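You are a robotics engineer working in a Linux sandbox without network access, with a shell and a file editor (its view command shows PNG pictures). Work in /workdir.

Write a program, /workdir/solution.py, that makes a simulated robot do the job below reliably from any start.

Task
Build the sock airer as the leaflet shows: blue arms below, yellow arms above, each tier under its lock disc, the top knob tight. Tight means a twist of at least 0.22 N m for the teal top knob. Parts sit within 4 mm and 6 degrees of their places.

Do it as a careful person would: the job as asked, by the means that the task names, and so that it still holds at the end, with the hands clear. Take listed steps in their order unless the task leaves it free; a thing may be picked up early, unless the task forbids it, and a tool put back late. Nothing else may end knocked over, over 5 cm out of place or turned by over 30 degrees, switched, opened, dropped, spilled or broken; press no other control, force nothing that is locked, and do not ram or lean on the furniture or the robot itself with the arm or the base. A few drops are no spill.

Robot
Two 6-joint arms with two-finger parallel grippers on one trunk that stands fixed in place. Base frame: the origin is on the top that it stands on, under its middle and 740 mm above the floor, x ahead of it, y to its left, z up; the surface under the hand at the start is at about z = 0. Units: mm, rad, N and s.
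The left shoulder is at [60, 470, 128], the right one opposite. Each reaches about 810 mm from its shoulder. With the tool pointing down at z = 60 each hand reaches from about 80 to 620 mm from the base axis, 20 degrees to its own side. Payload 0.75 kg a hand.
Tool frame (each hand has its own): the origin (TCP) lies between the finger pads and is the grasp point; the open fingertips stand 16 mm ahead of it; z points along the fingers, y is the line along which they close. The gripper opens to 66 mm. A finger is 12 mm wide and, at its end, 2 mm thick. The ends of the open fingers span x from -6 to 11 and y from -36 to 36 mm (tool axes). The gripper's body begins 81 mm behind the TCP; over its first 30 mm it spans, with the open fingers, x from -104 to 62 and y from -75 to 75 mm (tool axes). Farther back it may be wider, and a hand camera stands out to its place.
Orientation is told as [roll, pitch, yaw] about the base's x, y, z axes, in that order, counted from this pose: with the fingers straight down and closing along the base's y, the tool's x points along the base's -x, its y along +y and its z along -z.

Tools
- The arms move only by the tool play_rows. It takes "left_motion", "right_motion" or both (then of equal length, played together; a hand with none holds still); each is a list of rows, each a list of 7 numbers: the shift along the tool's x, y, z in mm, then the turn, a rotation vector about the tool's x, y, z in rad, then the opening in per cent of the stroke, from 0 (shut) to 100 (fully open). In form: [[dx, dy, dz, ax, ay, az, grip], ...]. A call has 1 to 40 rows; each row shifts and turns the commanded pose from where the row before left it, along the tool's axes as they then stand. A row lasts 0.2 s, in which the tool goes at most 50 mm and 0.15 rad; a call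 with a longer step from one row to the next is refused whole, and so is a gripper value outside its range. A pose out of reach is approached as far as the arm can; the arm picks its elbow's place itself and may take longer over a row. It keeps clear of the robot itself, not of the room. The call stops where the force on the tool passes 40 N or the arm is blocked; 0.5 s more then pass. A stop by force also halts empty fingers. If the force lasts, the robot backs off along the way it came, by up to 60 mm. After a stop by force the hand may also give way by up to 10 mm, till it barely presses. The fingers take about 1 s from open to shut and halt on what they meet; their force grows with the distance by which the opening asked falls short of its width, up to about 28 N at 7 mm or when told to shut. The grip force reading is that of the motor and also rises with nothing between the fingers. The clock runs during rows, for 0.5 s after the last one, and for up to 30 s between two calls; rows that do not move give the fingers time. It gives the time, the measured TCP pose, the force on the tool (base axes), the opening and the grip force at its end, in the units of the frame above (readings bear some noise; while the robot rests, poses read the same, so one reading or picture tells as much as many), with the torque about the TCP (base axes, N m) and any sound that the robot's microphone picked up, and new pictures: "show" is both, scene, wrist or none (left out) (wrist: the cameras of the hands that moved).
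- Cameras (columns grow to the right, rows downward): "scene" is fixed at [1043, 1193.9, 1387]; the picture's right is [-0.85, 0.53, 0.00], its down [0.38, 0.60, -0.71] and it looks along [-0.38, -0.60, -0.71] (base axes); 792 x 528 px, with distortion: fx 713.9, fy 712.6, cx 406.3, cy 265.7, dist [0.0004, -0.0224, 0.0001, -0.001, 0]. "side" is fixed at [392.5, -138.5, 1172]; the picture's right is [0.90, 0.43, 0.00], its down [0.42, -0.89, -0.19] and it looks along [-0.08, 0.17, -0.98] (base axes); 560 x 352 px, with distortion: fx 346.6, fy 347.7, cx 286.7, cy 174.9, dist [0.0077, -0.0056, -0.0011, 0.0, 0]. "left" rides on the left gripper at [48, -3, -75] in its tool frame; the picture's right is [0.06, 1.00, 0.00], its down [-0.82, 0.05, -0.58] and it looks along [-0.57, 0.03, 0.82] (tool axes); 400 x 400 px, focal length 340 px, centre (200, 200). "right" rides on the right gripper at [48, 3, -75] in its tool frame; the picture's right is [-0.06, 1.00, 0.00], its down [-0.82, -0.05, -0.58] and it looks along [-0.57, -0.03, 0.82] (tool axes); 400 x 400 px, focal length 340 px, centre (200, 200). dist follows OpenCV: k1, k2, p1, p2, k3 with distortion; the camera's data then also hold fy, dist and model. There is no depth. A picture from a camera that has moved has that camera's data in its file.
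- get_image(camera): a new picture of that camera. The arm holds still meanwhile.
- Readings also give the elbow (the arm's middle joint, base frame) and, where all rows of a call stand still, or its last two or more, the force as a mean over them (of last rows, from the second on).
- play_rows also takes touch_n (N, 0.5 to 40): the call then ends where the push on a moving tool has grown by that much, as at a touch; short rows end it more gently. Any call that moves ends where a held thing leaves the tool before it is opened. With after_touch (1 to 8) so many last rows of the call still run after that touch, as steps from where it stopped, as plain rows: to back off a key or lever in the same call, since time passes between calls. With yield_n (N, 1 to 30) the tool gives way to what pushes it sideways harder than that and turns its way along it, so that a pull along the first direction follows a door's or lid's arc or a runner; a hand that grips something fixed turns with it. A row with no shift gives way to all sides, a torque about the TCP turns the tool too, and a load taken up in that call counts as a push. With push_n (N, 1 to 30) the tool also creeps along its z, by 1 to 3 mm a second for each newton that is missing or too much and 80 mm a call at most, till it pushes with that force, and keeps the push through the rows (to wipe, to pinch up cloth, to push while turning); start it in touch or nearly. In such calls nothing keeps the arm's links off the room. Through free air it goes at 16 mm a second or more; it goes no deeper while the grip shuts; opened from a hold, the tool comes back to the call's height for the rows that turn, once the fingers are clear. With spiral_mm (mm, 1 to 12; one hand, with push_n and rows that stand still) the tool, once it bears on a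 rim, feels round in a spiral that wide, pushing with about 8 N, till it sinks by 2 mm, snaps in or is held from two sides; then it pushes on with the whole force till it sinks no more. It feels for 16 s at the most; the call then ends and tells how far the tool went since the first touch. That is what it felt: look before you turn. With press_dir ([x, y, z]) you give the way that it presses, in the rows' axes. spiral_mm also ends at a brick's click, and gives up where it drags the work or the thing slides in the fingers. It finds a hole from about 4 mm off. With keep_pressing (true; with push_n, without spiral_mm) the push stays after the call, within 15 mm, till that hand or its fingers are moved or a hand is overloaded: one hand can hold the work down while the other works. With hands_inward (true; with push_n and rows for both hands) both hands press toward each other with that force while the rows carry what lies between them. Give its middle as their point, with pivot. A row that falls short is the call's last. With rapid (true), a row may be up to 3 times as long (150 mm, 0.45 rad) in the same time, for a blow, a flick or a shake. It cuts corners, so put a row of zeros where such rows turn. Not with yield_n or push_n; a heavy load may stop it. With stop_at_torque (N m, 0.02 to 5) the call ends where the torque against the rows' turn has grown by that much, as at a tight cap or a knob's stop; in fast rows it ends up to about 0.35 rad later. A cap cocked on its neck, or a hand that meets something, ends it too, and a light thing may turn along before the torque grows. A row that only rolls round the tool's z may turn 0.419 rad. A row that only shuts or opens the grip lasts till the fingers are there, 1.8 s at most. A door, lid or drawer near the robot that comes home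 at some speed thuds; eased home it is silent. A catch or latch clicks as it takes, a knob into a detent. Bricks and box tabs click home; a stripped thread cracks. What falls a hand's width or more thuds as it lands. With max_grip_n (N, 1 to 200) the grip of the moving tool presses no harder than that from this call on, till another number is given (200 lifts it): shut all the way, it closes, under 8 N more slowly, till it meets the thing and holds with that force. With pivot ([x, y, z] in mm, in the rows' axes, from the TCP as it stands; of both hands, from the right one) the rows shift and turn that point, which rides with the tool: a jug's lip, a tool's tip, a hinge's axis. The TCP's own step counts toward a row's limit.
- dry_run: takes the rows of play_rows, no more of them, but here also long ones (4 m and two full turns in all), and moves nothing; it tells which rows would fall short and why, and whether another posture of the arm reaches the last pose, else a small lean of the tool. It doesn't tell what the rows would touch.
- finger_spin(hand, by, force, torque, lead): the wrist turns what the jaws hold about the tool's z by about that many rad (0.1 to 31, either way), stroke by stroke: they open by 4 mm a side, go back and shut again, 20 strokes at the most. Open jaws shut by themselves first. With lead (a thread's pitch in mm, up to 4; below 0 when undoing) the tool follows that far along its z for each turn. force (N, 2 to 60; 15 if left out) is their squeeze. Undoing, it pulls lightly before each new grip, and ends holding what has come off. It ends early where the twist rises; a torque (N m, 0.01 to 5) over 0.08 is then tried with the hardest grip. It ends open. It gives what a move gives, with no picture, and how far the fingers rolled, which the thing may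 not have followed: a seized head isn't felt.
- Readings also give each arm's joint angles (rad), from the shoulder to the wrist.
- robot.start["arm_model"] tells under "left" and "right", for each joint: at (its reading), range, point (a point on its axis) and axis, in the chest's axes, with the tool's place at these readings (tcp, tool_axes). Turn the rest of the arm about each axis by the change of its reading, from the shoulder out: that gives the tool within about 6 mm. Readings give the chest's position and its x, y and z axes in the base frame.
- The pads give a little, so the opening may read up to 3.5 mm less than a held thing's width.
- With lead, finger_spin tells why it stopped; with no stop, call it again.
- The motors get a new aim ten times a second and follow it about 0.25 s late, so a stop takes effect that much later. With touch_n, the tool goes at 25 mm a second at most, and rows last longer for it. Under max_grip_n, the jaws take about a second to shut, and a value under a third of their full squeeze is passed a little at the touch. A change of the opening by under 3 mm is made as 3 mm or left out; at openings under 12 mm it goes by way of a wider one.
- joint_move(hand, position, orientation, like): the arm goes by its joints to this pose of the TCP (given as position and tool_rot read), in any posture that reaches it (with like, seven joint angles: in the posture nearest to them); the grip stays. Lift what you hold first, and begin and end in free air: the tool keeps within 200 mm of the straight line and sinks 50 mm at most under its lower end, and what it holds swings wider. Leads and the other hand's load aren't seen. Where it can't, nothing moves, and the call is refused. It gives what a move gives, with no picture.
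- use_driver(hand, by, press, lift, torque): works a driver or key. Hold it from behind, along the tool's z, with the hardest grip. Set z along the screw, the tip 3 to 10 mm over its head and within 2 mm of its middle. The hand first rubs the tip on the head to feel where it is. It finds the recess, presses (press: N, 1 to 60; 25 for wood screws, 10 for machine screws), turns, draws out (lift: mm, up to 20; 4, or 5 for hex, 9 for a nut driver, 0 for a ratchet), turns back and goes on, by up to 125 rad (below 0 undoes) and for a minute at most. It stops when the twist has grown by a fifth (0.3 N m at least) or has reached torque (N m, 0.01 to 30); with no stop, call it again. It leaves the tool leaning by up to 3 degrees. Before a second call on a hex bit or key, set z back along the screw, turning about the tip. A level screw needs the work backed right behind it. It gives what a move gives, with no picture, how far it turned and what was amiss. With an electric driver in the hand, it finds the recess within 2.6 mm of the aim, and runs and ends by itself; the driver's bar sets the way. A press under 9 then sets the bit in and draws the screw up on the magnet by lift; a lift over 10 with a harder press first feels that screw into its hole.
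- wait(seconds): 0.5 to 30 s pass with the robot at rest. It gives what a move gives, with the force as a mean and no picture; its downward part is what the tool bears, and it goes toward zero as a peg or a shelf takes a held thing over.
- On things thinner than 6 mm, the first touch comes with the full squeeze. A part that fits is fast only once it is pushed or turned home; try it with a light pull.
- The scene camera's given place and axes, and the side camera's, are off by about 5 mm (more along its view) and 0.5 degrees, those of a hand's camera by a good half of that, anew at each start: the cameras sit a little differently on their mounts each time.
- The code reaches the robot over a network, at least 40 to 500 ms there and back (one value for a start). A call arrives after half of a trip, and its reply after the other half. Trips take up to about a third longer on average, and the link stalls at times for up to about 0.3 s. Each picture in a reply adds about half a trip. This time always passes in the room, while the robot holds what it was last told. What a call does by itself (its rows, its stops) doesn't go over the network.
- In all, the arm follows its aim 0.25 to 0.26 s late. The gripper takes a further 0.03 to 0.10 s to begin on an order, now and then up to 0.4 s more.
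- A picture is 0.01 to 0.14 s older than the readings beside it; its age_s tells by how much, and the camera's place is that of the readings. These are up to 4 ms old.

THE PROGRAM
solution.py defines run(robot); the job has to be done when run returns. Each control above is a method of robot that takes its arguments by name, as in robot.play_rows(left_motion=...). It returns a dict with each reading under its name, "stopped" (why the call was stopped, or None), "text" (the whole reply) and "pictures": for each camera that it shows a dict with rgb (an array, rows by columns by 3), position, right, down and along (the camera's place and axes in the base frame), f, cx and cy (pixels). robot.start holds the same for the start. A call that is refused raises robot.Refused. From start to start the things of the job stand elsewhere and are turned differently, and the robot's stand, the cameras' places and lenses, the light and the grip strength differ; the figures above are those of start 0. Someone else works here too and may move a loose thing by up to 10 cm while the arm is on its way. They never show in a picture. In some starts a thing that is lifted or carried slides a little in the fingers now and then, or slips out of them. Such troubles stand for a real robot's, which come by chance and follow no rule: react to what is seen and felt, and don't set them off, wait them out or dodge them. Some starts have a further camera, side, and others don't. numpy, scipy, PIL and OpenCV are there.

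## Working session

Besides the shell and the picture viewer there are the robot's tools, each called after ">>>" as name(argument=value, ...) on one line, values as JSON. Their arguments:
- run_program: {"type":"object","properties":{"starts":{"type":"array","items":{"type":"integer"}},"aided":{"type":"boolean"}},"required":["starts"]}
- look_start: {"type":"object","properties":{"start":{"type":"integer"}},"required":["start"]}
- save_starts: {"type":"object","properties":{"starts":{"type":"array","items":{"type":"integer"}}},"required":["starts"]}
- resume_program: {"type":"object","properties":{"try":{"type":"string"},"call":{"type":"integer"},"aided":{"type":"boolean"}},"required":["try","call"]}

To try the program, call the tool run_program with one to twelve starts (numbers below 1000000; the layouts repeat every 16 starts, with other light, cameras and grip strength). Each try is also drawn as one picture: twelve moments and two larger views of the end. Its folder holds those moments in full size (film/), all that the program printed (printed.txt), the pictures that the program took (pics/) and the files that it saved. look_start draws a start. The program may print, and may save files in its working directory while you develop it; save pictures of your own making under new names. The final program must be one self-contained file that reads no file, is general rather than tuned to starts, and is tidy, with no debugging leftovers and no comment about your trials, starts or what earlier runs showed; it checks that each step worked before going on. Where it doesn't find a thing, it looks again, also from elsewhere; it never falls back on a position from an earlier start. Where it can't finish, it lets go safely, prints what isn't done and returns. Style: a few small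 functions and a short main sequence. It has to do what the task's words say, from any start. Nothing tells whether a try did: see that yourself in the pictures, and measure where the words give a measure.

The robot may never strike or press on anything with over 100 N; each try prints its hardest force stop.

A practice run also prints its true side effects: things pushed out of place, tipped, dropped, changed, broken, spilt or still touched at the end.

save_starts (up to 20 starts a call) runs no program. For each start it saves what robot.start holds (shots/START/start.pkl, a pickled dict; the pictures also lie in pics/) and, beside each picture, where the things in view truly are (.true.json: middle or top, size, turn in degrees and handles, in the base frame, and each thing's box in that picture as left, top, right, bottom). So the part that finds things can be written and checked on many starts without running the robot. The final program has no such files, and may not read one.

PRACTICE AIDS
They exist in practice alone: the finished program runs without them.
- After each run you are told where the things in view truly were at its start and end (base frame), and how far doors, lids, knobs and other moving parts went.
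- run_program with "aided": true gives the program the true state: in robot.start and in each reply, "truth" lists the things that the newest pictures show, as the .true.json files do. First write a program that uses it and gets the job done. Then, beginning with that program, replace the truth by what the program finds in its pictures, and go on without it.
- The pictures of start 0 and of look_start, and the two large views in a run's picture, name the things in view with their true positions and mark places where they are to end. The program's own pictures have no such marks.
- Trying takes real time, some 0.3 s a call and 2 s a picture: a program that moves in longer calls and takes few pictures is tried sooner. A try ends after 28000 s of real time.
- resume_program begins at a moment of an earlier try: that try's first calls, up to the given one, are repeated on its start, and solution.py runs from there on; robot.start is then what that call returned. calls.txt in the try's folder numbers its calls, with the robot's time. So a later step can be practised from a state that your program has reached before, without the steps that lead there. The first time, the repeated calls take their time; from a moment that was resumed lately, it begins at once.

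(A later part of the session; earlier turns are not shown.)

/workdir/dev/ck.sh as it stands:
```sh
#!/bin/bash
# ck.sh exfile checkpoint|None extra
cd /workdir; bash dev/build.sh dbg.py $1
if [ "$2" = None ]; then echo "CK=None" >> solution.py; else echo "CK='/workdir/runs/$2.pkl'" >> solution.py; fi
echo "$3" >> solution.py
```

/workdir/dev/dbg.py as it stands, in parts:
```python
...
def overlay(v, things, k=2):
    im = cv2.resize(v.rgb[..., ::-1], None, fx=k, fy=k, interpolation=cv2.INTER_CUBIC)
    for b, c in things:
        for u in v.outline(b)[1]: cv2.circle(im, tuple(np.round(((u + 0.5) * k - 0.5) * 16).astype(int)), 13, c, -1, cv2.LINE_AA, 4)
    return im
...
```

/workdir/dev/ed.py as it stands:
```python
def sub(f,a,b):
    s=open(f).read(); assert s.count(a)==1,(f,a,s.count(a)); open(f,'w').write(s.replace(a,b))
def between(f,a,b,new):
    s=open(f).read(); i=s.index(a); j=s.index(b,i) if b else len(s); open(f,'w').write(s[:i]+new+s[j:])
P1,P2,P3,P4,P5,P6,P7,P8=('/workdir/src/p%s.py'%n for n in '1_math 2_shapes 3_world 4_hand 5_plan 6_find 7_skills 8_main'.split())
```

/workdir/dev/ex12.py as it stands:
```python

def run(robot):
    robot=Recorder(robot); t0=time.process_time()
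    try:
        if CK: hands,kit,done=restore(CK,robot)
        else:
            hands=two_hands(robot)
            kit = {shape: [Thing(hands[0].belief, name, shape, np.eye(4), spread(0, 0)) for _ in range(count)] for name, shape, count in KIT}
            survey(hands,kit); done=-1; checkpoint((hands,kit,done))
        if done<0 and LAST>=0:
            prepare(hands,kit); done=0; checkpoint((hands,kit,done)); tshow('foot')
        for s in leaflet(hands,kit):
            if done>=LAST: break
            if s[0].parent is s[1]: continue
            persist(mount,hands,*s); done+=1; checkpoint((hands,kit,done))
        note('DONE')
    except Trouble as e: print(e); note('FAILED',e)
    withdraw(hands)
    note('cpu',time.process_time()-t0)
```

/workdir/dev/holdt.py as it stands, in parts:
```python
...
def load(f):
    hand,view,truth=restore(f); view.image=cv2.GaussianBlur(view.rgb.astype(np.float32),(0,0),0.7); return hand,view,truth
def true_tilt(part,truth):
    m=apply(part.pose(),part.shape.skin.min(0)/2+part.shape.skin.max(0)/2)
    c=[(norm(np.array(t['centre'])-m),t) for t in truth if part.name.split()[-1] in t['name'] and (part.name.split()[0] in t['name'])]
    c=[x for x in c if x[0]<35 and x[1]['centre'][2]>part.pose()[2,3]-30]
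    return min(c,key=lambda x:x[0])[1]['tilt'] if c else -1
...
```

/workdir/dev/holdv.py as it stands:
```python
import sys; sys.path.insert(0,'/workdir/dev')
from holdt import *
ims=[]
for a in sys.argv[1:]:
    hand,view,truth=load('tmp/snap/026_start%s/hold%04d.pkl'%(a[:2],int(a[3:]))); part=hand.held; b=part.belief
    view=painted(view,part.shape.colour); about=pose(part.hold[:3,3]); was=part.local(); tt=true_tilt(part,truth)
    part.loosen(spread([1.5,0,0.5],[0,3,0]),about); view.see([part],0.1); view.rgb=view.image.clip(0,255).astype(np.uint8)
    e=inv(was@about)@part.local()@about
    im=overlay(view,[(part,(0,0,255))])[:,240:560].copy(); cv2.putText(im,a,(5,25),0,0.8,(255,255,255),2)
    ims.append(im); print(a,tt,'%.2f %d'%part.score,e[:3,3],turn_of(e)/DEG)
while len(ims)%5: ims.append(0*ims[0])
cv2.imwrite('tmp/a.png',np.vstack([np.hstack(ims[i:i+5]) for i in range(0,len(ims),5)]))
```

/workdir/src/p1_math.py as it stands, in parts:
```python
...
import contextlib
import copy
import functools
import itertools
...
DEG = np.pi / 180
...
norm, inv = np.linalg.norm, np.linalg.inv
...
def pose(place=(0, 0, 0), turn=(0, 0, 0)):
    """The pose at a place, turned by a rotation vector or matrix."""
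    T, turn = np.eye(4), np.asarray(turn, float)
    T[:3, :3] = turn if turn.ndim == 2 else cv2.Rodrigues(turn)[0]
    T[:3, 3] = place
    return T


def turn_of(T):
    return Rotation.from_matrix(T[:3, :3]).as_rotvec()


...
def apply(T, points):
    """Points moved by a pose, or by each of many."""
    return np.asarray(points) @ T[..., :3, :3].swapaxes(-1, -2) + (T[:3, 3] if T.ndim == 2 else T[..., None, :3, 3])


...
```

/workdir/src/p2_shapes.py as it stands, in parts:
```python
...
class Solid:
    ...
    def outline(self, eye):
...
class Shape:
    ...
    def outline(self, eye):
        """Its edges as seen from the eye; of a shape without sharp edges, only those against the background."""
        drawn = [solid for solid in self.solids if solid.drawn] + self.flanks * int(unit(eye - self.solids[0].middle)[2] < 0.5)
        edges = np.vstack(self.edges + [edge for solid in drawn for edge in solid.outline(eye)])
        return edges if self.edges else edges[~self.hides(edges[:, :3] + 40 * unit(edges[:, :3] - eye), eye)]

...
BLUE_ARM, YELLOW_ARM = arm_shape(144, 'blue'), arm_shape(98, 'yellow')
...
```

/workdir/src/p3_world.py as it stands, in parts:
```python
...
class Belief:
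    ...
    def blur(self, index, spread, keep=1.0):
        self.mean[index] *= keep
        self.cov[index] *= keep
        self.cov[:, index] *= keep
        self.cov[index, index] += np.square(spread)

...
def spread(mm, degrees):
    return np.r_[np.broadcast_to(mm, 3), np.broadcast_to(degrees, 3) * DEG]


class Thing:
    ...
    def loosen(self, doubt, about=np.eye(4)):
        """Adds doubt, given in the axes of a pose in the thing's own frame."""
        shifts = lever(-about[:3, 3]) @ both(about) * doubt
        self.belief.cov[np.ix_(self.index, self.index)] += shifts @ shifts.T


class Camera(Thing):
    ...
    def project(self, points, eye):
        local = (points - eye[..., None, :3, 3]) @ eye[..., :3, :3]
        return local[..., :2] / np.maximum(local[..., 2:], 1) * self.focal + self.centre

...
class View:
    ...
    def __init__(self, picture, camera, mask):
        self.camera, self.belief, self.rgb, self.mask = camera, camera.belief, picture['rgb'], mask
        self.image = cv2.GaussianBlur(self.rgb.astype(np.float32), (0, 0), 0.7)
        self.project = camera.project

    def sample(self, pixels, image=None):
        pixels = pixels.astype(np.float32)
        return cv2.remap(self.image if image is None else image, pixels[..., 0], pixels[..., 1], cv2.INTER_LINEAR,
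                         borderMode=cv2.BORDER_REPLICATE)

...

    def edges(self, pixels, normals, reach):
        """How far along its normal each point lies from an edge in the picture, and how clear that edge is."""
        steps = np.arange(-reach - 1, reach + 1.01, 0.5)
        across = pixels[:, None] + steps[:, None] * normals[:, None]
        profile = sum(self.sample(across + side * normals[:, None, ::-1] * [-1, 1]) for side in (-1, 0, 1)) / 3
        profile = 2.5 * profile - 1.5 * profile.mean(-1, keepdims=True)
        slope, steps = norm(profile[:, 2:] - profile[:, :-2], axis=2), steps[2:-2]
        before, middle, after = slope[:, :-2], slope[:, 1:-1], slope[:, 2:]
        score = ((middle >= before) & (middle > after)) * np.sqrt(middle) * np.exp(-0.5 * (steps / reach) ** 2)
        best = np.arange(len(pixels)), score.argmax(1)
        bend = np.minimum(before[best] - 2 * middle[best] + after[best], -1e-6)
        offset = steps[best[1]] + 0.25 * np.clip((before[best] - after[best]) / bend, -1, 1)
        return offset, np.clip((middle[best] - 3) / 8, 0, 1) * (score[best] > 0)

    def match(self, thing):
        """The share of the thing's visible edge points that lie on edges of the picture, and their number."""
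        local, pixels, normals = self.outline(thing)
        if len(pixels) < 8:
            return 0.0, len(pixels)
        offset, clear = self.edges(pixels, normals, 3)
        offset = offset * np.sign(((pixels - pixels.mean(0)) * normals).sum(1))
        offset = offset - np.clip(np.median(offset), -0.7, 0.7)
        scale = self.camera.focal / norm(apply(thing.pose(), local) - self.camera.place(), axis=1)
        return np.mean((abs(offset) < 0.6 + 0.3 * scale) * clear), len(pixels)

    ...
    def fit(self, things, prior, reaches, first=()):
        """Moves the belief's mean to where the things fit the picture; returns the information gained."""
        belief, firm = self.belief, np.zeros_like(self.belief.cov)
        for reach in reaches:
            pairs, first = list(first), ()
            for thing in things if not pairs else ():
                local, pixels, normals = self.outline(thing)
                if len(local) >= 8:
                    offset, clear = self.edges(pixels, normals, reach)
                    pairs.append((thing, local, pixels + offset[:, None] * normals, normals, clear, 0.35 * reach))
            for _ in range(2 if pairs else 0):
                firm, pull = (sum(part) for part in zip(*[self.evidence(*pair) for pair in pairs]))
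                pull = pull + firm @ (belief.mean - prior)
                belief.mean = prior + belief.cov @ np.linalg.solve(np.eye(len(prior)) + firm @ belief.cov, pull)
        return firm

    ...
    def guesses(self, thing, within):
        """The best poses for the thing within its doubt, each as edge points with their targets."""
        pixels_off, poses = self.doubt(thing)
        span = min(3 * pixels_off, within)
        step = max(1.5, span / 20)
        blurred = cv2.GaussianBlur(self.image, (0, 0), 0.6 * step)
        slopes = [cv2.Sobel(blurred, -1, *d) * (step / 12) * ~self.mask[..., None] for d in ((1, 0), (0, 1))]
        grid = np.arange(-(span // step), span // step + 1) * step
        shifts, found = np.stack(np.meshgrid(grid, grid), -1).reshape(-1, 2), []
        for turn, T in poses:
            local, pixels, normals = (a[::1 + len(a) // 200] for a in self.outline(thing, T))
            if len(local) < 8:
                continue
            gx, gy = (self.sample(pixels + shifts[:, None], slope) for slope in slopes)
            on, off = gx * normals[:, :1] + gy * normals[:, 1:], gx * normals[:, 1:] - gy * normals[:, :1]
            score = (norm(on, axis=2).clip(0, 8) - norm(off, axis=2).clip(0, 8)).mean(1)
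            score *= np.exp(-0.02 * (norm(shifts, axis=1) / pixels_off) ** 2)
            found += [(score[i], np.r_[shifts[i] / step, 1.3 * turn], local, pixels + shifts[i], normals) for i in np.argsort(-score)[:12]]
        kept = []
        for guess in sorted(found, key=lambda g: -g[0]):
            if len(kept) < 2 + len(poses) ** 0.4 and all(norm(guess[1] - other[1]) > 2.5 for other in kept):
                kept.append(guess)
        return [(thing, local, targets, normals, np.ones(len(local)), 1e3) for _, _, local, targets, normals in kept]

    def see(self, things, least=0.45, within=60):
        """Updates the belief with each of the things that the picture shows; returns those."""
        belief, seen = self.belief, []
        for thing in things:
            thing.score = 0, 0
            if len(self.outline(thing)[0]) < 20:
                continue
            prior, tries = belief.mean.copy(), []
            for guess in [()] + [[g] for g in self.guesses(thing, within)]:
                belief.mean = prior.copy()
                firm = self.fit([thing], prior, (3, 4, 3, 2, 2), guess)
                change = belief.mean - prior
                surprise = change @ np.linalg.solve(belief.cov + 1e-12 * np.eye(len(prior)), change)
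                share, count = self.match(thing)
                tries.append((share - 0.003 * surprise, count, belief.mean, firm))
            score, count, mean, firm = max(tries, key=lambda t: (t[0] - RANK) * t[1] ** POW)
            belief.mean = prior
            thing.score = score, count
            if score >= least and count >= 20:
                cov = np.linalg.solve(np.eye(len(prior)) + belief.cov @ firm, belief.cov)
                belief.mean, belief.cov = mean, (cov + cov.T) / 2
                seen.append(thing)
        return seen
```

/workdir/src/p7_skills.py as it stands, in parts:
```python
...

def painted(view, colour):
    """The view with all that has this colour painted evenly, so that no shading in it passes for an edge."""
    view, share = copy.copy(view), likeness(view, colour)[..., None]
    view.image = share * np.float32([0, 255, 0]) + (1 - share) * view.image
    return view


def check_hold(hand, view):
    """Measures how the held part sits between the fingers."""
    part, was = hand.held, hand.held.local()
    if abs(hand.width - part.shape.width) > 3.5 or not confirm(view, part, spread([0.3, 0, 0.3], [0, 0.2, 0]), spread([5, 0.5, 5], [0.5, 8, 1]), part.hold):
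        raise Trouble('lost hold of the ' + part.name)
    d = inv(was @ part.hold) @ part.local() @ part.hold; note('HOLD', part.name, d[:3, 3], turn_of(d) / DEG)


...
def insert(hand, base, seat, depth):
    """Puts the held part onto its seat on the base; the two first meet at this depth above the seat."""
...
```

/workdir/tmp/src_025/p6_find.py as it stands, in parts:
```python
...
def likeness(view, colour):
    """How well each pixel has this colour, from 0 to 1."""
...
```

View /workdir/tmp/a.png

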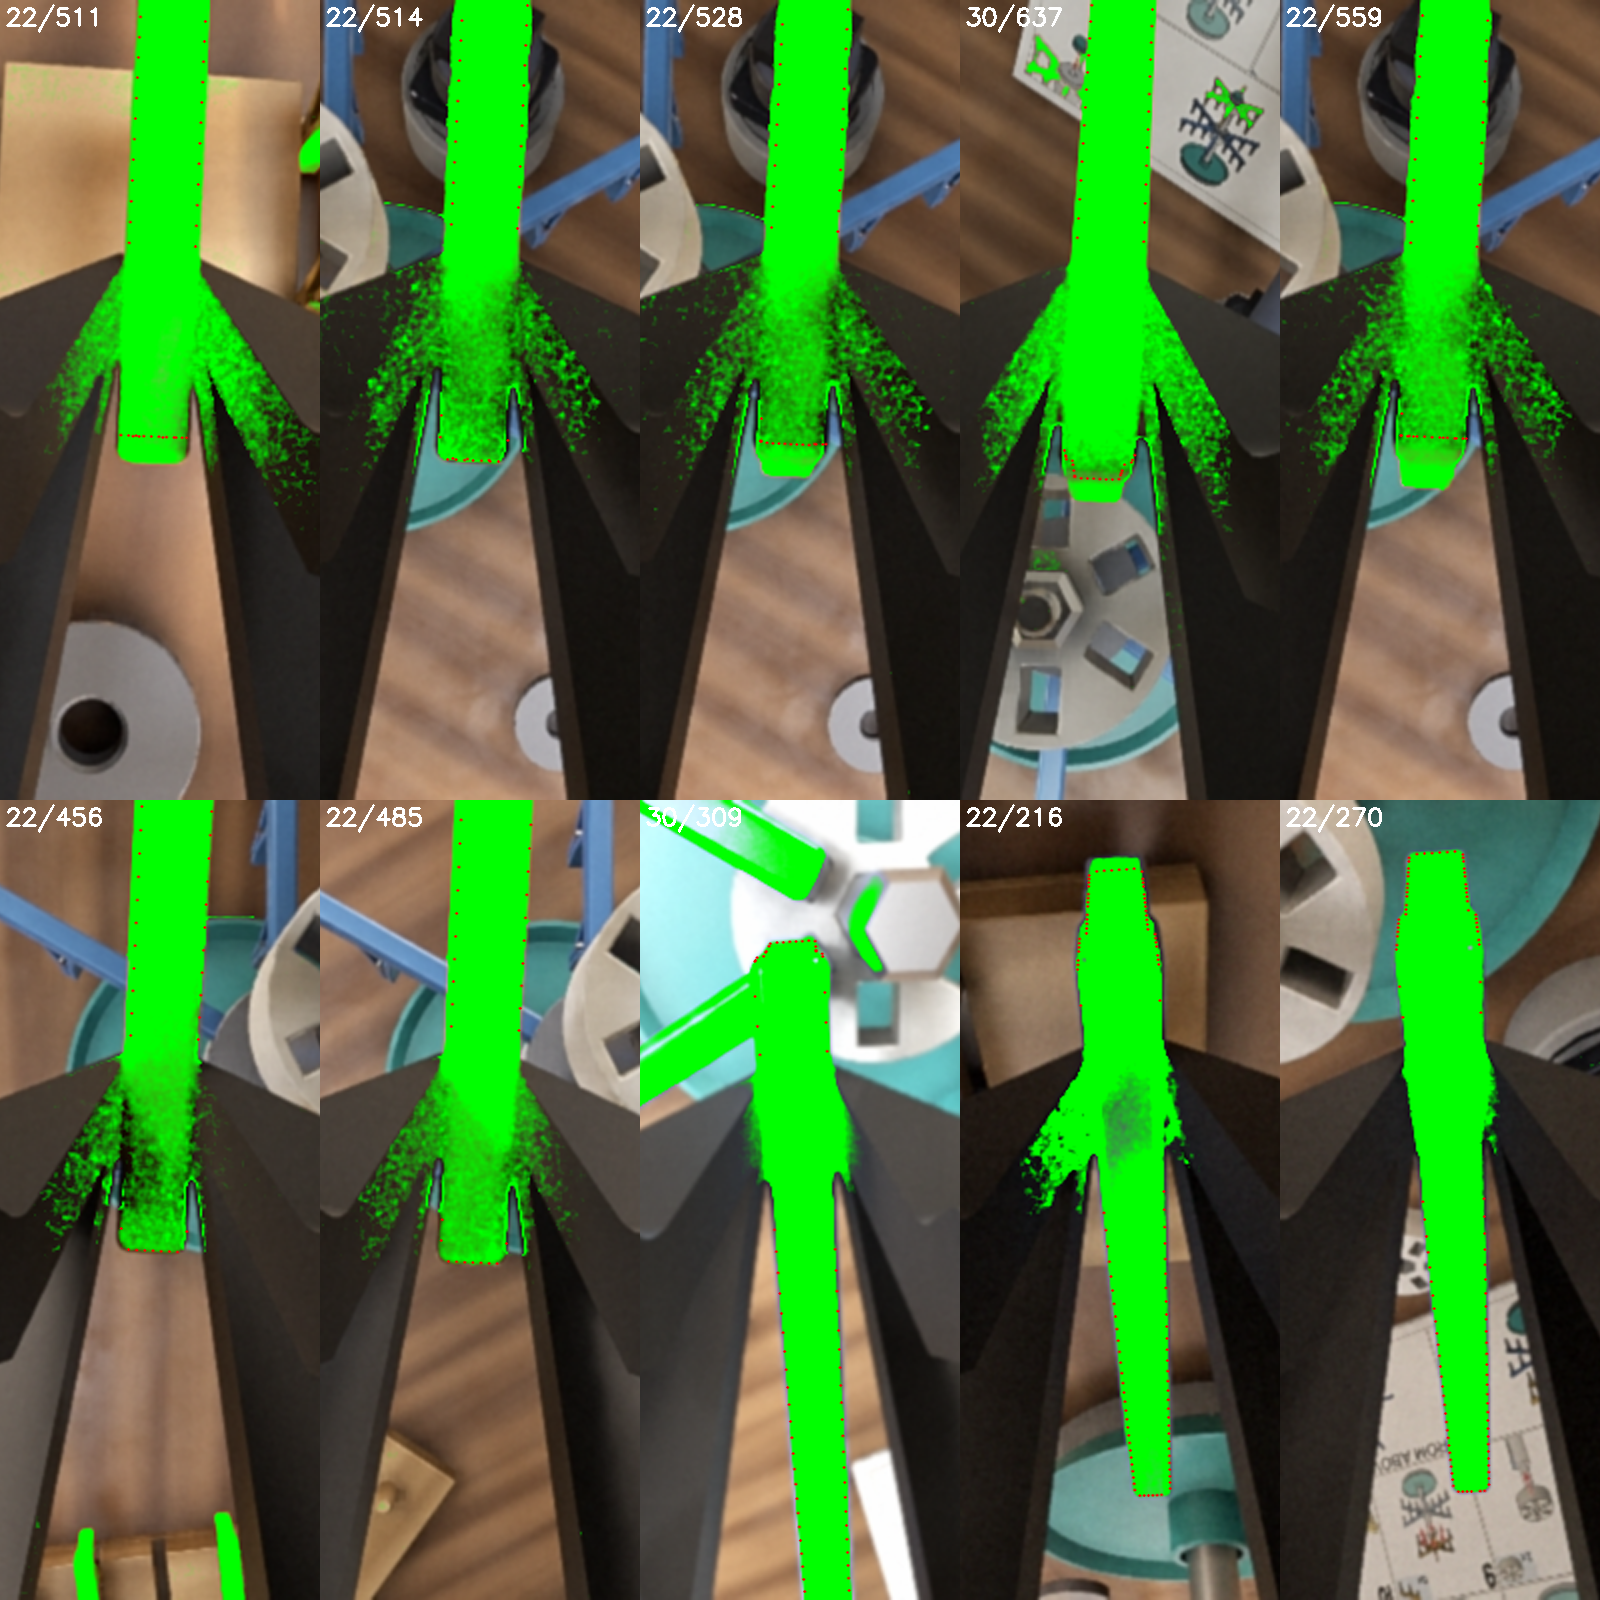

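```bash
cd /workdir; python3 - <<'EOF'
import sys; sys.path.insert(0,'dev')
from ed import *
between(P7,"def painted(","def check_hold","")
sub(P1,"import copy\n","")
sub(P3,"""        self.project = camera.project
""","""        self.project, self.outsides = camera.project, {}

    def outside(self, shape):
        \"\"\"Where the shape's edges may be: for a rounded one not well within its colour, where shading would pass for them.\"\"\"
        if shape not in self.outsides:
            within = np.zeros(self.mask.shape) if shape.edges else cv2.blur(likeness(self, shape.colour), (3, 3))
            self.outsides[shape] = cv2.dilate((within < 0.3).astype(np.float32), np.ones((7, 7)))
        return self.outsides[shape]
""")
sub(P3,"def edges(self, pixels, normals, reach):","def edges(self, shape, pixels, normals, reach):")
sub(P3,"""        score = ((middle >= before) & (middle > after)) * np.sqrt(middle) * np.exp(-0.5 * (steps / reach) ** 2)
""","""        peaks = (middle >= before) & (middle > after) & (self.sample(across[:, 2:-2], self.outside(shape)) > 0.5)
        score = peaks * np.sqrt(middle) * np.exp(-0.5 * (steps / reach) ** 2)
""")
sub(P3,"self.edges(pixels, normals, 3)","self.edges(thing.shape, pixels, normals, 3)")
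sub(P3,"self.edges(pixels, normals, reach)","self.edges(thing.shape, pixels, normals, reach)")
sub(P3,"(step / 12) * ~self.mask[..., None] for","(step / 12) * (self.outside(thing.shape) * ~self.mask)[..., None] for")
EOF
bash dev/ck.sh ex12.py None "LAST=20"
sed -i 's/view=painted(view,part.shape.colour); //; s/; view.rgb=view.image.clip(0,255).astype(np.uint8)//' dev/holdv.py
sed -i 's/return hand,view,truth/view.outsides={}; return hand,view,truth/' dev/holdt.py
python3 dev/holdv.py 22/511 22/514 22/528 30/637 22/559 22/456 22/485 30/309 22/216 22/270
```

```text
22/511 0 0.93 42 [-0.34 -0.17  0.14] [-0.15  1.97  0.15]
22/514 1 0.61 41 [-0.28  0.    0.1 ] [ 0.1   2.85 -0.11]
22/528 7 0.87 35 [-2.97  0.03  0.15] [ 0.01 -1.8  -0.04]
30/637 -1 0.96 55 [-1.09  0.03  0.11] [-0.05  2.65 -0.07]
22/559 13 0.63 41 [0.06 0.01 0.07] [ 0.01  0.81 -0.03]
22/456 -1 0.60 30 [ 0.14 -0.02  0.03] [ 0.02 -0.68 -0.03]
22/485 -1 0.67 30 [-0.76 -0.01  0.09] [ 0.02 -0.64 -0.04]
30/309 0 0.76 64 [0.01 0.04 0.12] [-0.   -1.38  0.02]
22/216 0 0.89 114 [-0.2  -0.12  0.05] [-0.16  0.08 -0.01]
22/270 0 0.78 114 [-0.02 -0.    0.05] [ 0.02  0.23 -0.  ]
```

View /workdir/tmp/a.png

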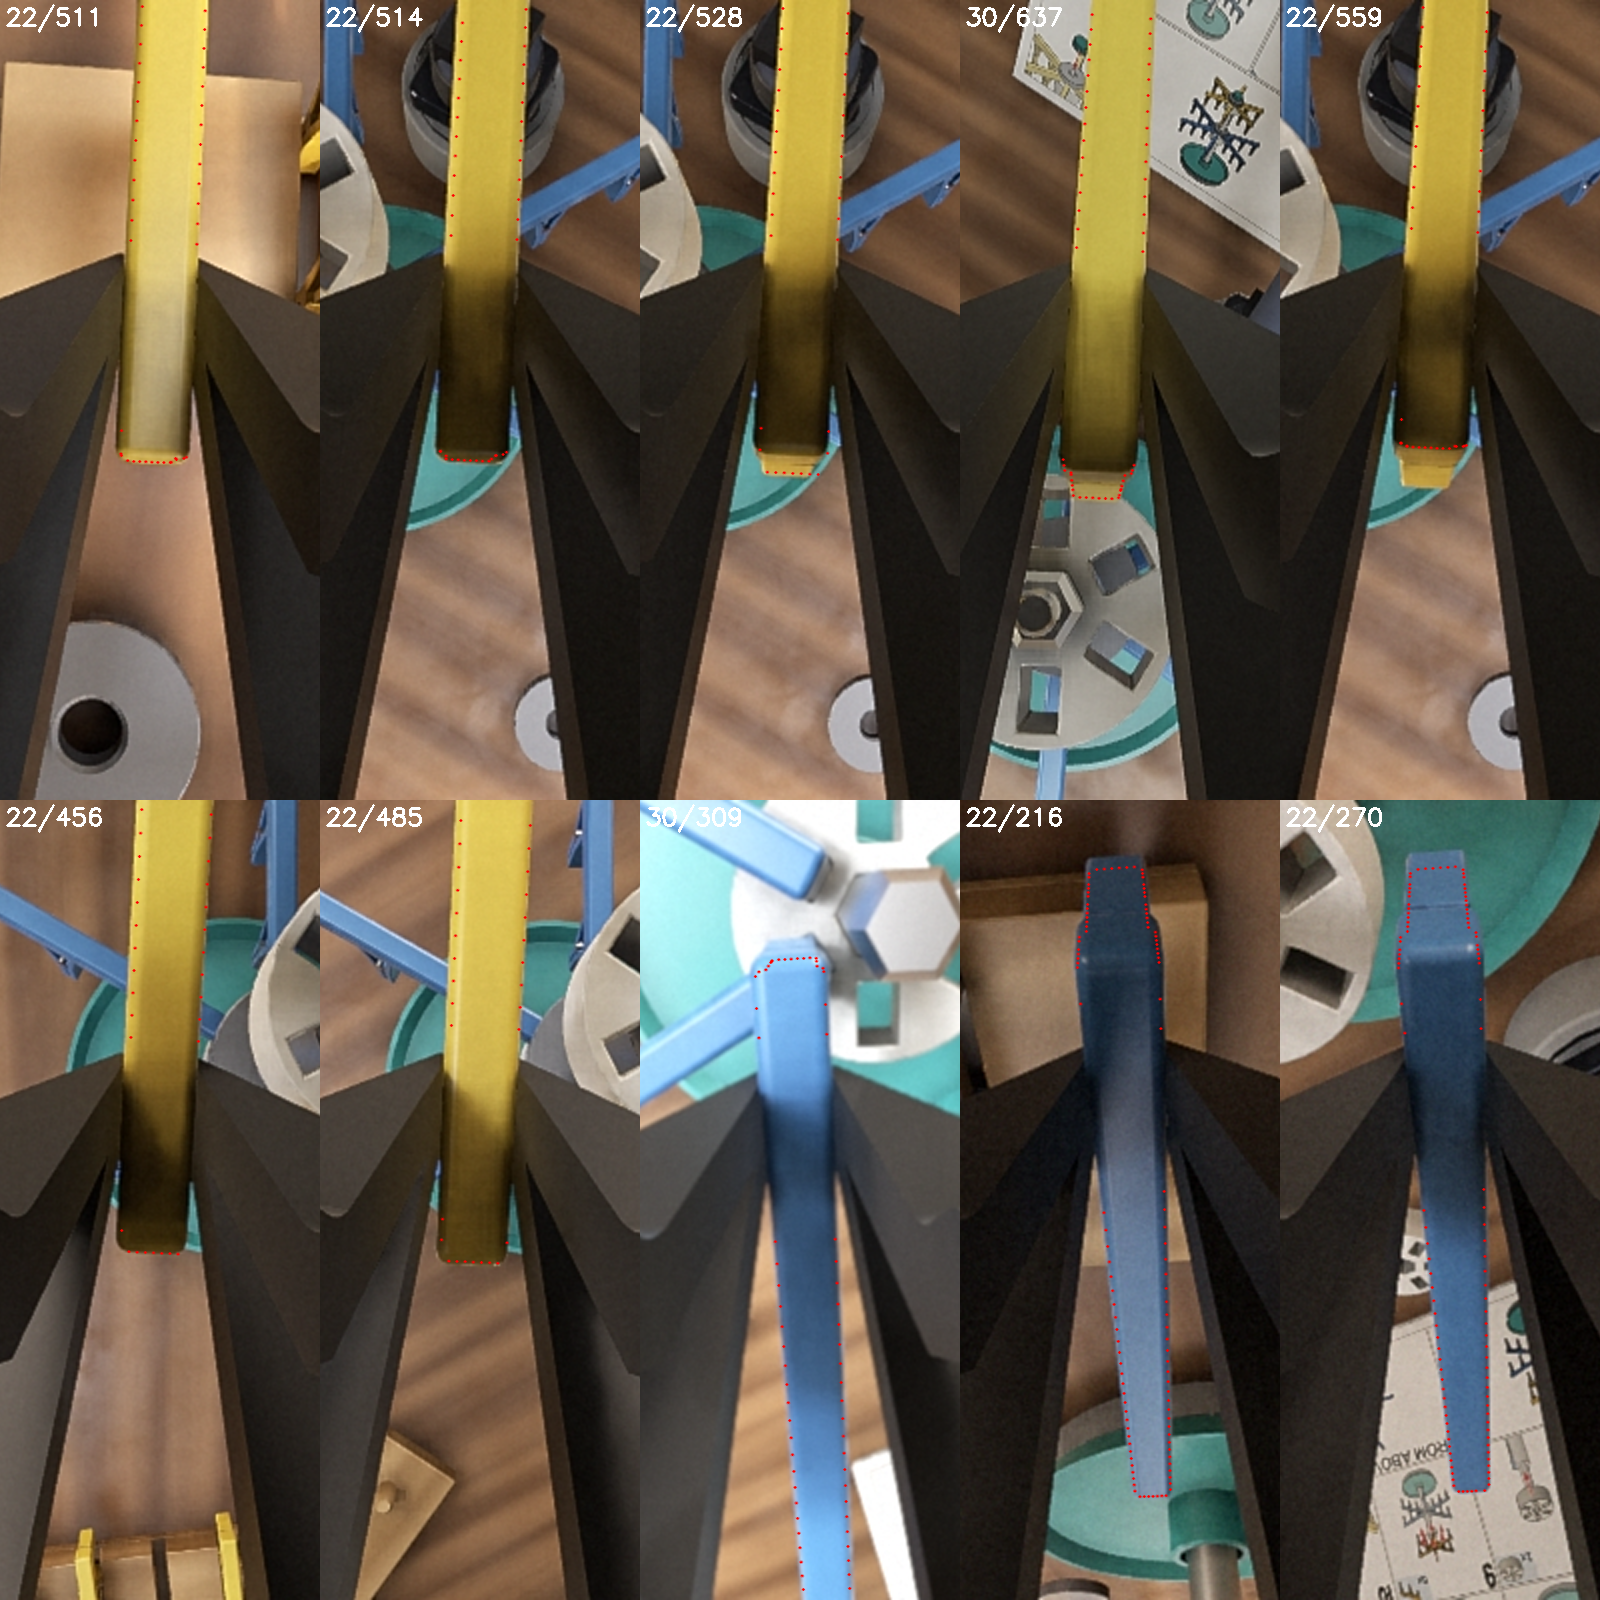

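```bash
cd /workdir; python3 - <<'EOF'
import sys; sys.path.insert(0,'dev')
from ed import *
between(P3,"    def outside(self, shape):","    def sample(",'''    def border(self, shape):
        """How much an edge counts at each pixel: that of a rounded shape lies where its colour ends, not at shading within it."""
        if shape not in self.borders:
            self.borders[shape] = np.ones(self.mask.shape, np.float32)
            if not shape.edges:
                own, block = (cv2.blur(likeness(self, shape.colour), (3, 3)) > 0.3).astype(np.float32), np.ones((7, 7))
                self.borders[shape] = 0.5 + 0.5 * cv2.dilate(own, block) - cv2.erode(own, block)
        return self.borders[shape]

''')
sub(P3,"self.project, self.outsides = camera.project, {}","self.project, self.borders = camera.project, {}")
sub(P3,"""        peaks = (middle >= before) & (middle > after) & (self.sample(across[:, 2:-2], self.outside(shape)) > 0.5)
""","""        peaks = ((middle >= before) & (middle > after)) * self.sample(across[:, 2:-2], self.border(shape))
""")
sub(P3,"(self.outside(thing.shape) * ~self.mask)","(self.border(thing.shape) * ~self.mask)")
sub(P3,"""            for guess in [()] + [[g] for g in self.guesses(thing, within)]:
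                belief.mean = prior.copy()
                firm = self.fit([thing], prior, (3, 4, 3, 2, 2), guess)
""","""            for reaches, guess in [((3,), ())] + [((22, 12), ())] * (not thing.shape.edges) + [((3,), [g]) for g in self.guesses(thing, within)]:
                belief.mean = prior.copy()
                firm = self.fit([thing], prior, (*reaches, 4, 3, 2, 2), guess)
""")
EOF
sed -i 's/view.outsides={}/view.borders={}/' dev/holdt.py
bash dev/ck.sh ex12.py None "LAST=20"
python3 dev/holdv.py 22/511 22/514 22/528 30/637 22/559 22/456 22/485 30/309 22/216 22/270
```

```text
22/511 0 0.88 44 [-0.11 -0.18  0.14] [-0.22  2.63  0.19]
22/514 1 0.62 42 [-0.31  0.    0.1 ] [ 0.11  2.78 -0.11]
22/528 7 0.87 35 [-2.97  0.03  0.15] [ 0.01 -1.8  -0.04]
30/637 -1 0.96 55 [-1.09  0.03  0.11] [-0.05  2.65 -0.07]
22/559 13 0.63 41 [0.09 0.01 0.07] [ 0.01  0.47 -0.03]
22/456 -1 0.60 30 [ 0.14 -0.02  0.03] [ 0.02 -0.68 -0.03]
22/485 -1 0.67 30 [-0.76 -0.01  0.09] [ 0.02 -0.64 -0.04]
30/309 0 0.79 66 [0.33 0.04 0.12] [ 0.   -1.23  0.01]
22/216 0 0.90 113 [-0.27 -0.13  0.05] [-0.18  0.07  0.01]
22/270 0 0.80 112 [-0.18 -0.    0.06] [-0.04  0.21  0.01]
```

View /workdir/tmp/a.png

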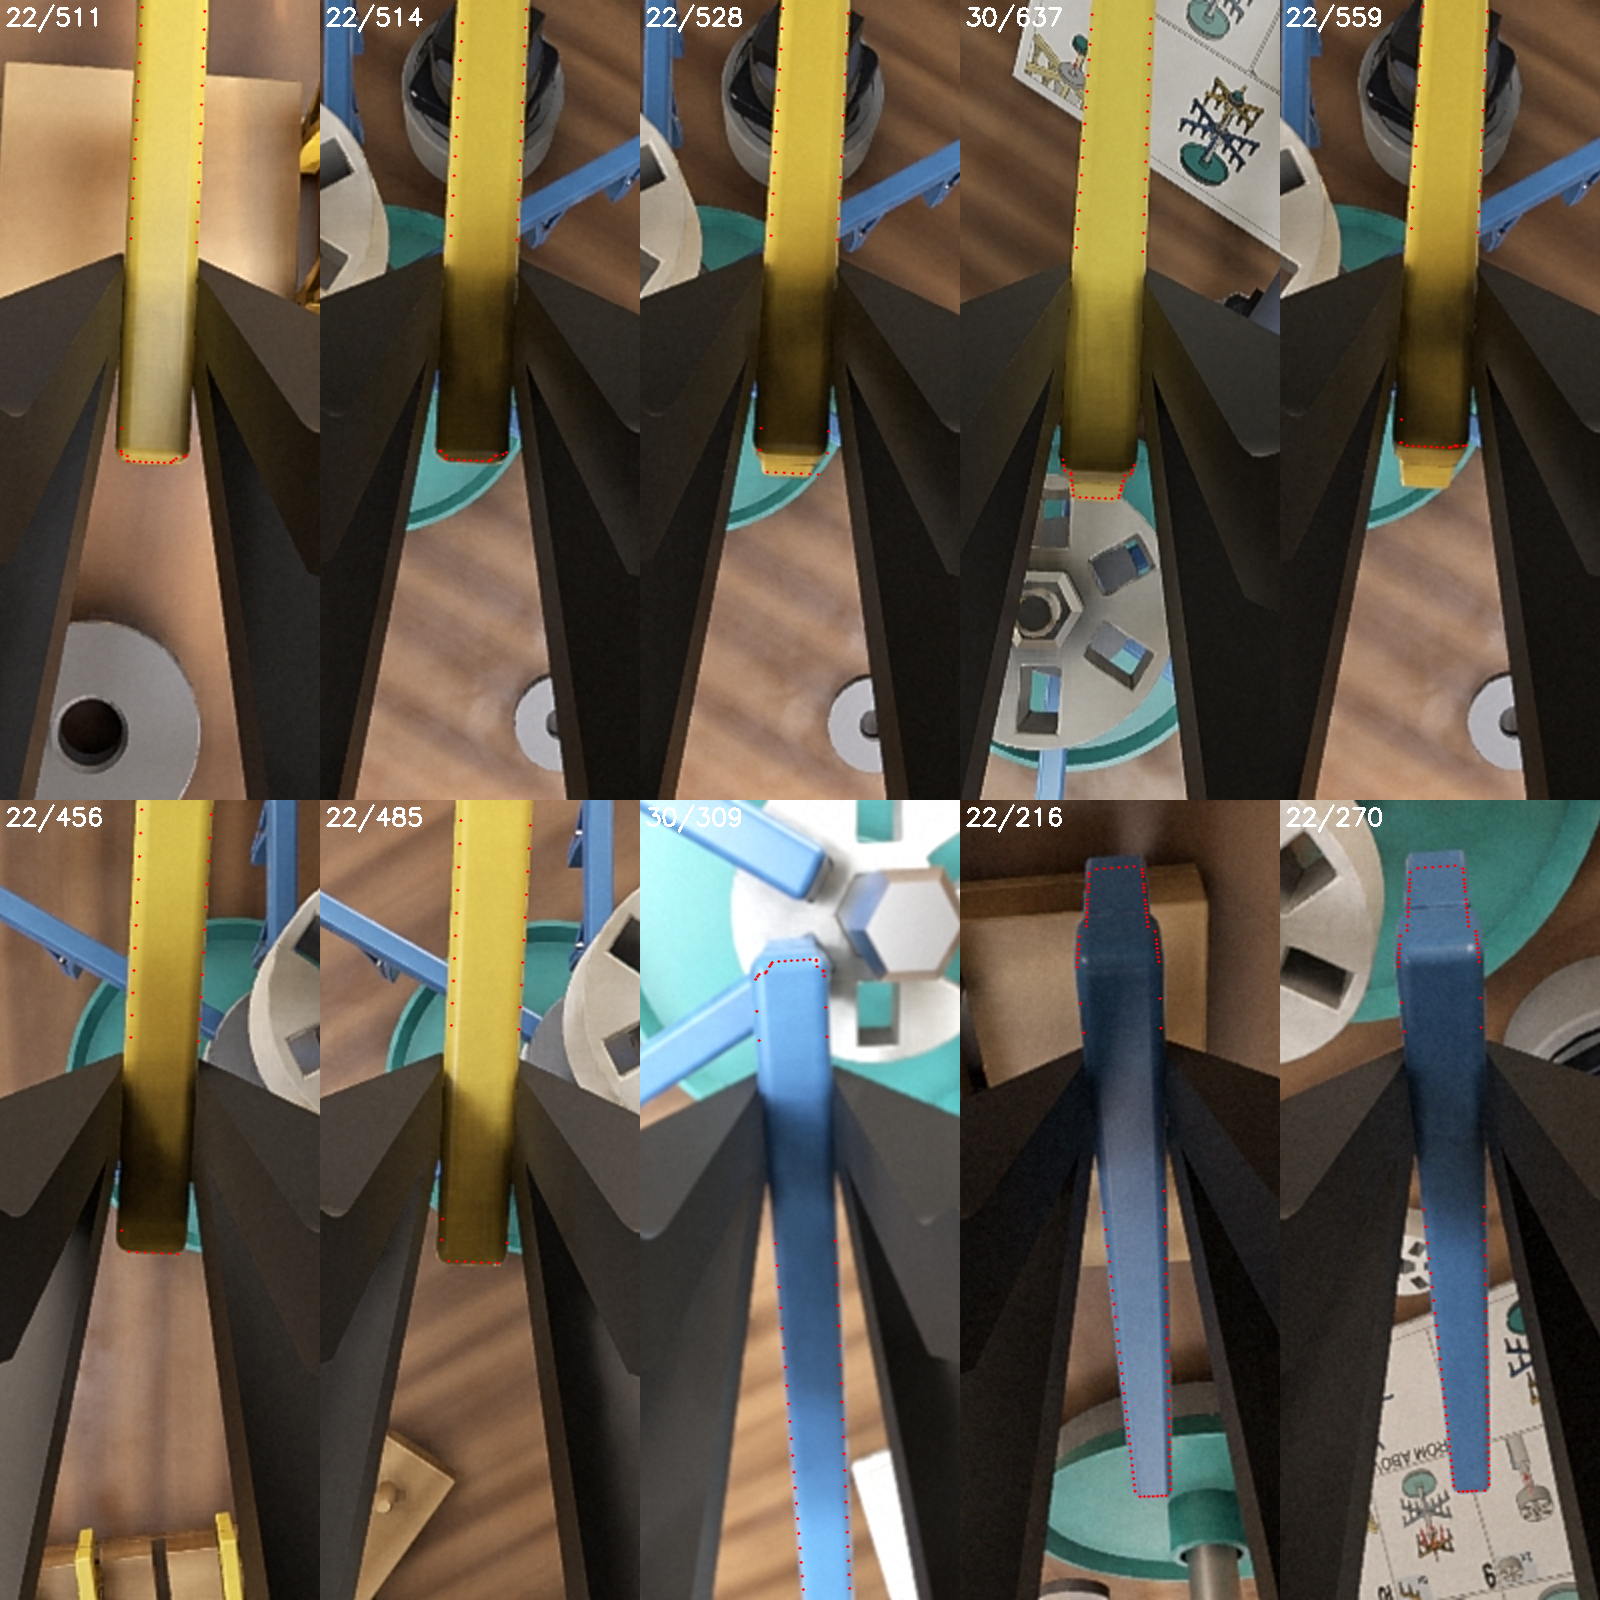

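```bash
cd /workdir; cat > tmp/t.py <<'EOF'
import sys; sys.path.insert(0,'/workdir/dev')
from holdt import *
for a in sys.argv[1:]:
    hand,view,truth=load('tmp/snap/026_start%s/hold%04d.pkl'%(a[:2],int(a[3:]))); part=hand.held; b=part.belief
    about=pose(part.hold[:3,3]); was=part.local()
    part.loosen(spread([1.5,0,0.5],[0,3,0]),about); prior=b.mean.copy()
    for r in (22,12,4,3,2,2):
        local,pixels,normals=view.outline(part); off,clear=view.edges(part.shape,pixels,normals,r); k=(abs(normals[:,1])>0.8)
        print(r,np.c_[pixels,off*normals[:,1],clear][k][::3].round(1).tolist())
        view.fit([part],prior,(r,)); e=inv(was@about)@part.local()@about; print('   ',e[:3,3],turn_of(e)/DEG,view.match(part))
EOF
python3 tmp/t.py 22/270 30/309
```

```text
22 [[188.6, 34.4, -8.8, 1.0], [199.7, 33.7, -8.5, 1.0], [208.9, 346.1, -0.4, 1.0], [215.4, 345.9, -0.4, 1.0]]
    [-1.9  -0.01  0.1 ] [-0.26  0.04  0.04] (np.float32(0.990991), 111)
12 [[187.5, 27.4, -1.6, 1.0], [198.8, 26.6, -1.2, 1.0], [209.0, 344.8, 1.0, 1.0], [215.5, 344.5, 1.1, 1.0]]
    [-1.94 -0.01  0.22] [-0.23  0.03  0.05] (np.float32(0.981982), 111)
4 [[187.5, 27.4, -1.7, 1.0], [198.8, 26.6, -1.3, 1.0], [211.2, 344.9, 1.3, 1.0], [217.7, 344.7, 0.8, 1.0]]
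    [-1.96 -0.02  0.2 ] [-0.2  -0.02  0.05] (np.float32(0.981982), 111)
3 [[187.5, 27.4, -1.6, 1.0], [198.9, 26.6, -1.2, 1.0], [213.4, 345.0, 0.6, 1.0], [222.1, 344.6, 0.5, 1.0]]
    [-1.88 -0.01  0.17] [-0.15 -0.01  0.04] (np.float32(0.97321427), 112)
2 [[191.4, 27.3, -1.8, 1.0], [202.8, 26.6, -1.9, 1.0], [213.3, 345.0, 0.7, 1.0], [222.1, 344.6, 0.5, 1.0]]
    [-1.1  -0.01  0.06] [-0.02  0.07  0.01] (np.float32(0.8746343), 111)
2 [[195.6, 29.8, 1.8, 0.0], [206.9, 29.0, -1.5, 0.1], [215.4, 344.9, 0.6, 1.0], [208.9, 345.2, 0.6, 1.0]]
    [0.16 0.01 0.03] [ 0.07  0.25 -0.02] (np.float32(0.75), 112)
22 [[191.7, 77.4, -8.2, 1.0], [201.1, 76.8, -9.4, 1.0]]
    [-1.46  0.05 -0.27] [ 0.24  2.06 -0.04] (np.float32(0.8666667), 75)
12 [[194.9, 69.9, -1.3, 1.0], [204.4, 69.3, -3.2, 1.0]]
    [-1.57 -0.03  0.22] [-0.27  1.48  0.07] (np.float32(0.9305556), 72)
4 [[203.4, 69.8, -3.5, 1.0], [193.8, 70.4, -1.8, 1.0]]
    [-1.25 -0.07  0.16] [-0.25  1.74  0.12] (np.float32(0.8356164), 73)
3 [[187.3, 71.5, -2.1, 1.0], [196.9, 70.9, -2.4, 1.0]]
    [-1.27 -0.09  0.13] [-0.21  0.89  0.15] (np.float32(0.8309859), 71)
2 [[190.6, 72.3, 2.2, 0.0], [200.1, 71.7, 2.2, 0.0]]
    [-0.39 -0.03  0.1 ] [-0.05 -1.93  0.11] (np.float32(0.75384617), 65)
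2 [[188.5, 78.9, 2.2, 0.0], [197.8, 78.3, 2.2, 0.0]]
    [-0.01  0.04  0.12] [-0.   -1.29  0.02] (np.float32(0.74603176), 63)
```

```bash
cd /workdir; cat > tmp/t.py <<'EOF'
import sys; sys.path.insert(0,'/workdir/dev')
from holdt import *
ims=[]
for a in sys.argv[1:]:
    hand,view,truth=load('tmp/snap/026_start%s/hold%04d.pkl'%(a[:2],int(a[3:]))); part=hand.held; b=part.belief
    about=pose(part.hold[:3,3]); was=part.local()
    part.loosen(spread([1.5,0,0.5],[0,3,0]),about); prior=b.mean.copy()
    view.fit([part],prior,(22,12,8))
    local,pixels,normals=view.outline(part); off,clear=view.edges(part.shape,pixels,normals,8)
    c=view.project(apply(part.pose(),[[-5.5,0,-5]]),view.camera.pose())[0].astype(int); k=7
    im=overlay(view,[(part,(0,0,255))],k)
    for u in pixels+off[:,None]*normals: cv2.circle(im,tuple(np.round((u+0.5)*k-0.5).astype(int)),2,(0,255,0),-1)
    y0=max(0,c[1]-45); ims.append(im[y0*k:(y0+90)*k,(c[0]-35)*k:(c[0]+35)*k])
cv2.imwrite('tmp/a.png',np.hstack(ims))
EOF
python3 tmp/t.py 22/270 30/309 22/559
```

```text
(no output)
```

View /workdir/tmp/a.png

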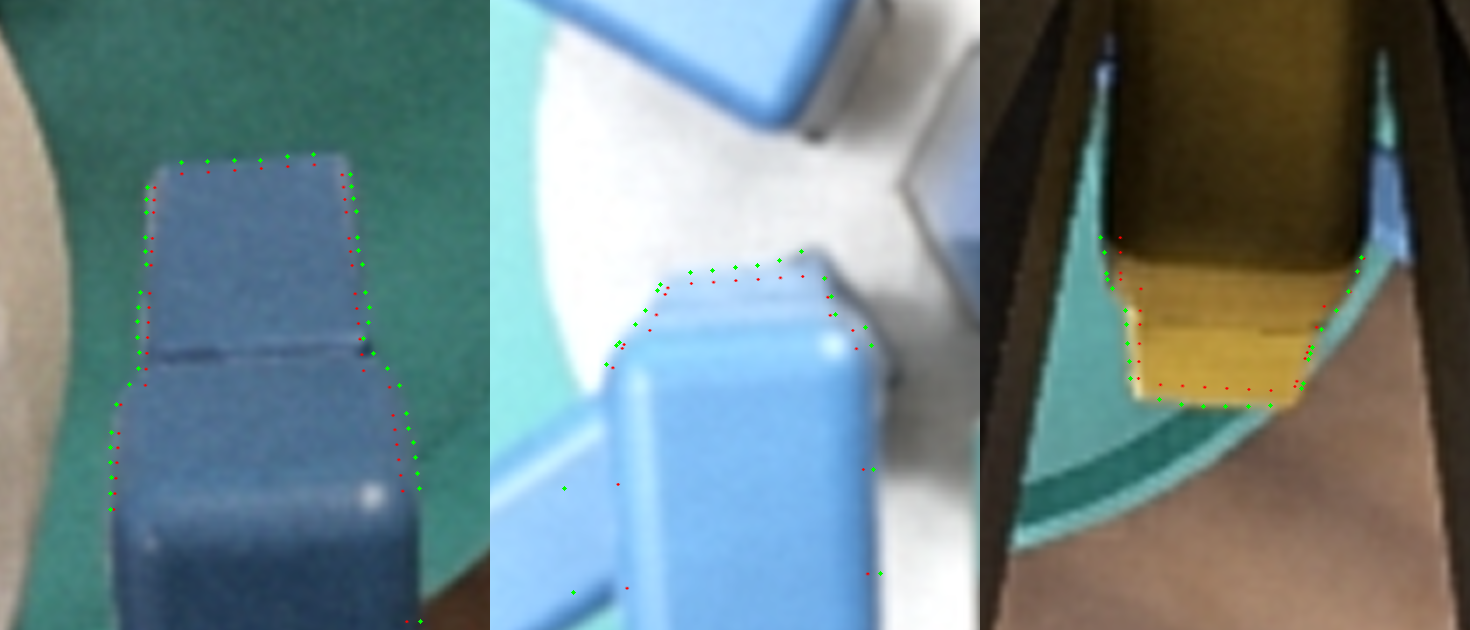

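```bash
cd /workdir; cat > tmp/t.py <<'EOF'
import sys; sys.path.insert(0,'/workdir/dev')
from holdt import *
for run in ('22','30','19'):
  rows=[]
  for f in sorted(glob.glob('tmp/snap/026_start%s/hold*'%run)):
    hand,view,truth=load(f); part=hand.held; b=part.belief
    if 'arm' not in part.name or abs(true_tilt(part,truth))>2: continue
    part.loosen(spread([1.5,0,0.],[0,0,0]),pose(part.hold[:3,3])); view.fit([part],b.mean.copy(),(22,12,8))
    local,pixels,normals=view.outline(part); off,clear=view.edges(part.shape,pixels,normals,6)
    T=part.pose(); eye=view.camera.pose()
    dy=((view.project(apply(T,local+0.1*Y),eye)-pixels)*normals).sum(1)*10
    k=(abs(dy)>1)&(clear>0.8)&(abs(local[:,1])>3.5)
    for p,o,d in zip(local[k],off[k],dy[k]): rows.append((part.shape is BLUE_ARM,*p,abs(p[1])+o/d*np.sign(p[1]),abs(d),hand.width))
  R=np.array(rows)
  for blue in (1,0):
    for name,sel in [('tab',R[:,3]<-2),('end',(R[:,1]<-5)&(R[:,3]>0))]+[('x%d'%x,(R[:,1]>x)&(R[:,1]<x+25)&(R[:,3]>9)) for x in (-5,20,45,70,95,120)]:
        s=sel&(R[:,0]==blue); l,r=s&(R[:,2]>0),s&(R[:,2]<0)
        if l.sum()>5 and r.sum()>5: print(run,'blue' if blue else 'yellow',name,s.sum(),'width %.2f'%(np.median(R[l,4])+np.median(R[r,4])),'px/mm %.1f'%R[s,5].mean(),'grip %.1f'%R[s,6].mean())
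EOF
python3 tmp/t.py
```

```text
22 blue tab 109 width 8.02 px/mm 3.6 grip 8.8
22 blue end 73 width 9.54 px/mm 4.1 grip 8.8
22 blue x-5 57 width 9.76 px/mm 4.1 grip 8.8
22 blue x20 99 width 9.71 px/mm 3.6 grip 8.8
22 blue x45 124 width 9.66 px/mm 3.2 grip 8.8
22 blue x70 140 width 9.69 px/mm 2.8 grip 8.8
22 blue x95 98 width 9.77 px/mm 2.4 grip 8.8
22 blue x120 32 width 9.63 px/mm 2.0 grip 8.8
22 yellow tab 19 width 8.64 px/mm 2.8 grip 8.8
22 yellow x-5 67 width 9.86 px/mm 3.7 grip 8.9
22 yellow x20 149 width 9.88 px/mm 3.6 grip 8.9
22 yellow x45 165 width 9.80 px/mm 3.6 grip 8.9
22 yellow x70 64 width 9.94 px/mm 3.1 grip 8.8
30 blue tab 103 width 8.09 px/mm 3.1 grip 8.7
30 blue end 77 width 9.49 px/mm 3.5 grip 8.7
30 blue x-5 72 width 9.85 px/mm 3.8 grip 8.8
30 blue x20 100 width 9.72 px/mm 3.2 grip 8.7
30 blue x45 168 width 9.79 px/mm 3.0 grip 8.7
30 blue x70 196 width 9.87 px/mm 2.7 grip 8.7
30 blue x95 145 width 9.97 px/mm 2.5 grip 8.7
30 blue x120 32 width 9.88 px/mm 2.1 grip 8.7
30 yellow tab 96 width 7.98 px/mm 3.7 grip 8.7
30 yellow end 63 width 9.50 px/mm 4.0 grip 8.7
30 yellow x-5 86 width 9.89 px/mm 3.9 grip 8.7
30 yellow x20 169 width 9.77 px/mm 3.6 grip 8.7
30 yellow x45 279 width 9.77 px/mm 3.5 grip 8.7
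30 yellow x70 89 width 9.78 px/mm 3.2 grip 8.7
19 blue tab 153 width 8.04 px/mm 3.5 grip 9.0
19 blue end 103 width 9.61 px/mm 3.9 grip 9.0
19 blue x-5 73 width 9.77 px/mm 4.0 grip 8.8
19 blue x20 99 width 9.69 px/mm 3.3 grip 8.9
19 blue x45 168 width 9.78 px/mm 3.0 grip 8.8
19 blue x70 185 width 9.83 px/mm 2.7 grip 8.8
19 blue x95 156 width 9.87 px/mm 2.4 grip 9.0
19 blue x120 51 width 9.95 px/mm 2.0 grip 9.0
19 yellow tab 52 width 7.82 px/mm 4.4 grip 9.0
19 yellow end 32 width 9.60 px/mm 4.8 grip 9.0
19 yellow x-5 55 width 9.68 px/mm 3.7 grip 9.0
19 yellow x20 121 width 9.70 px/mm 3.9 grip 9.0
19 yellow x45 133 width 9.65 px/mm 3.8 grip 9.0
19 yellow x70 45 width 9.75 px/mm 2.9 grip 9.0
```

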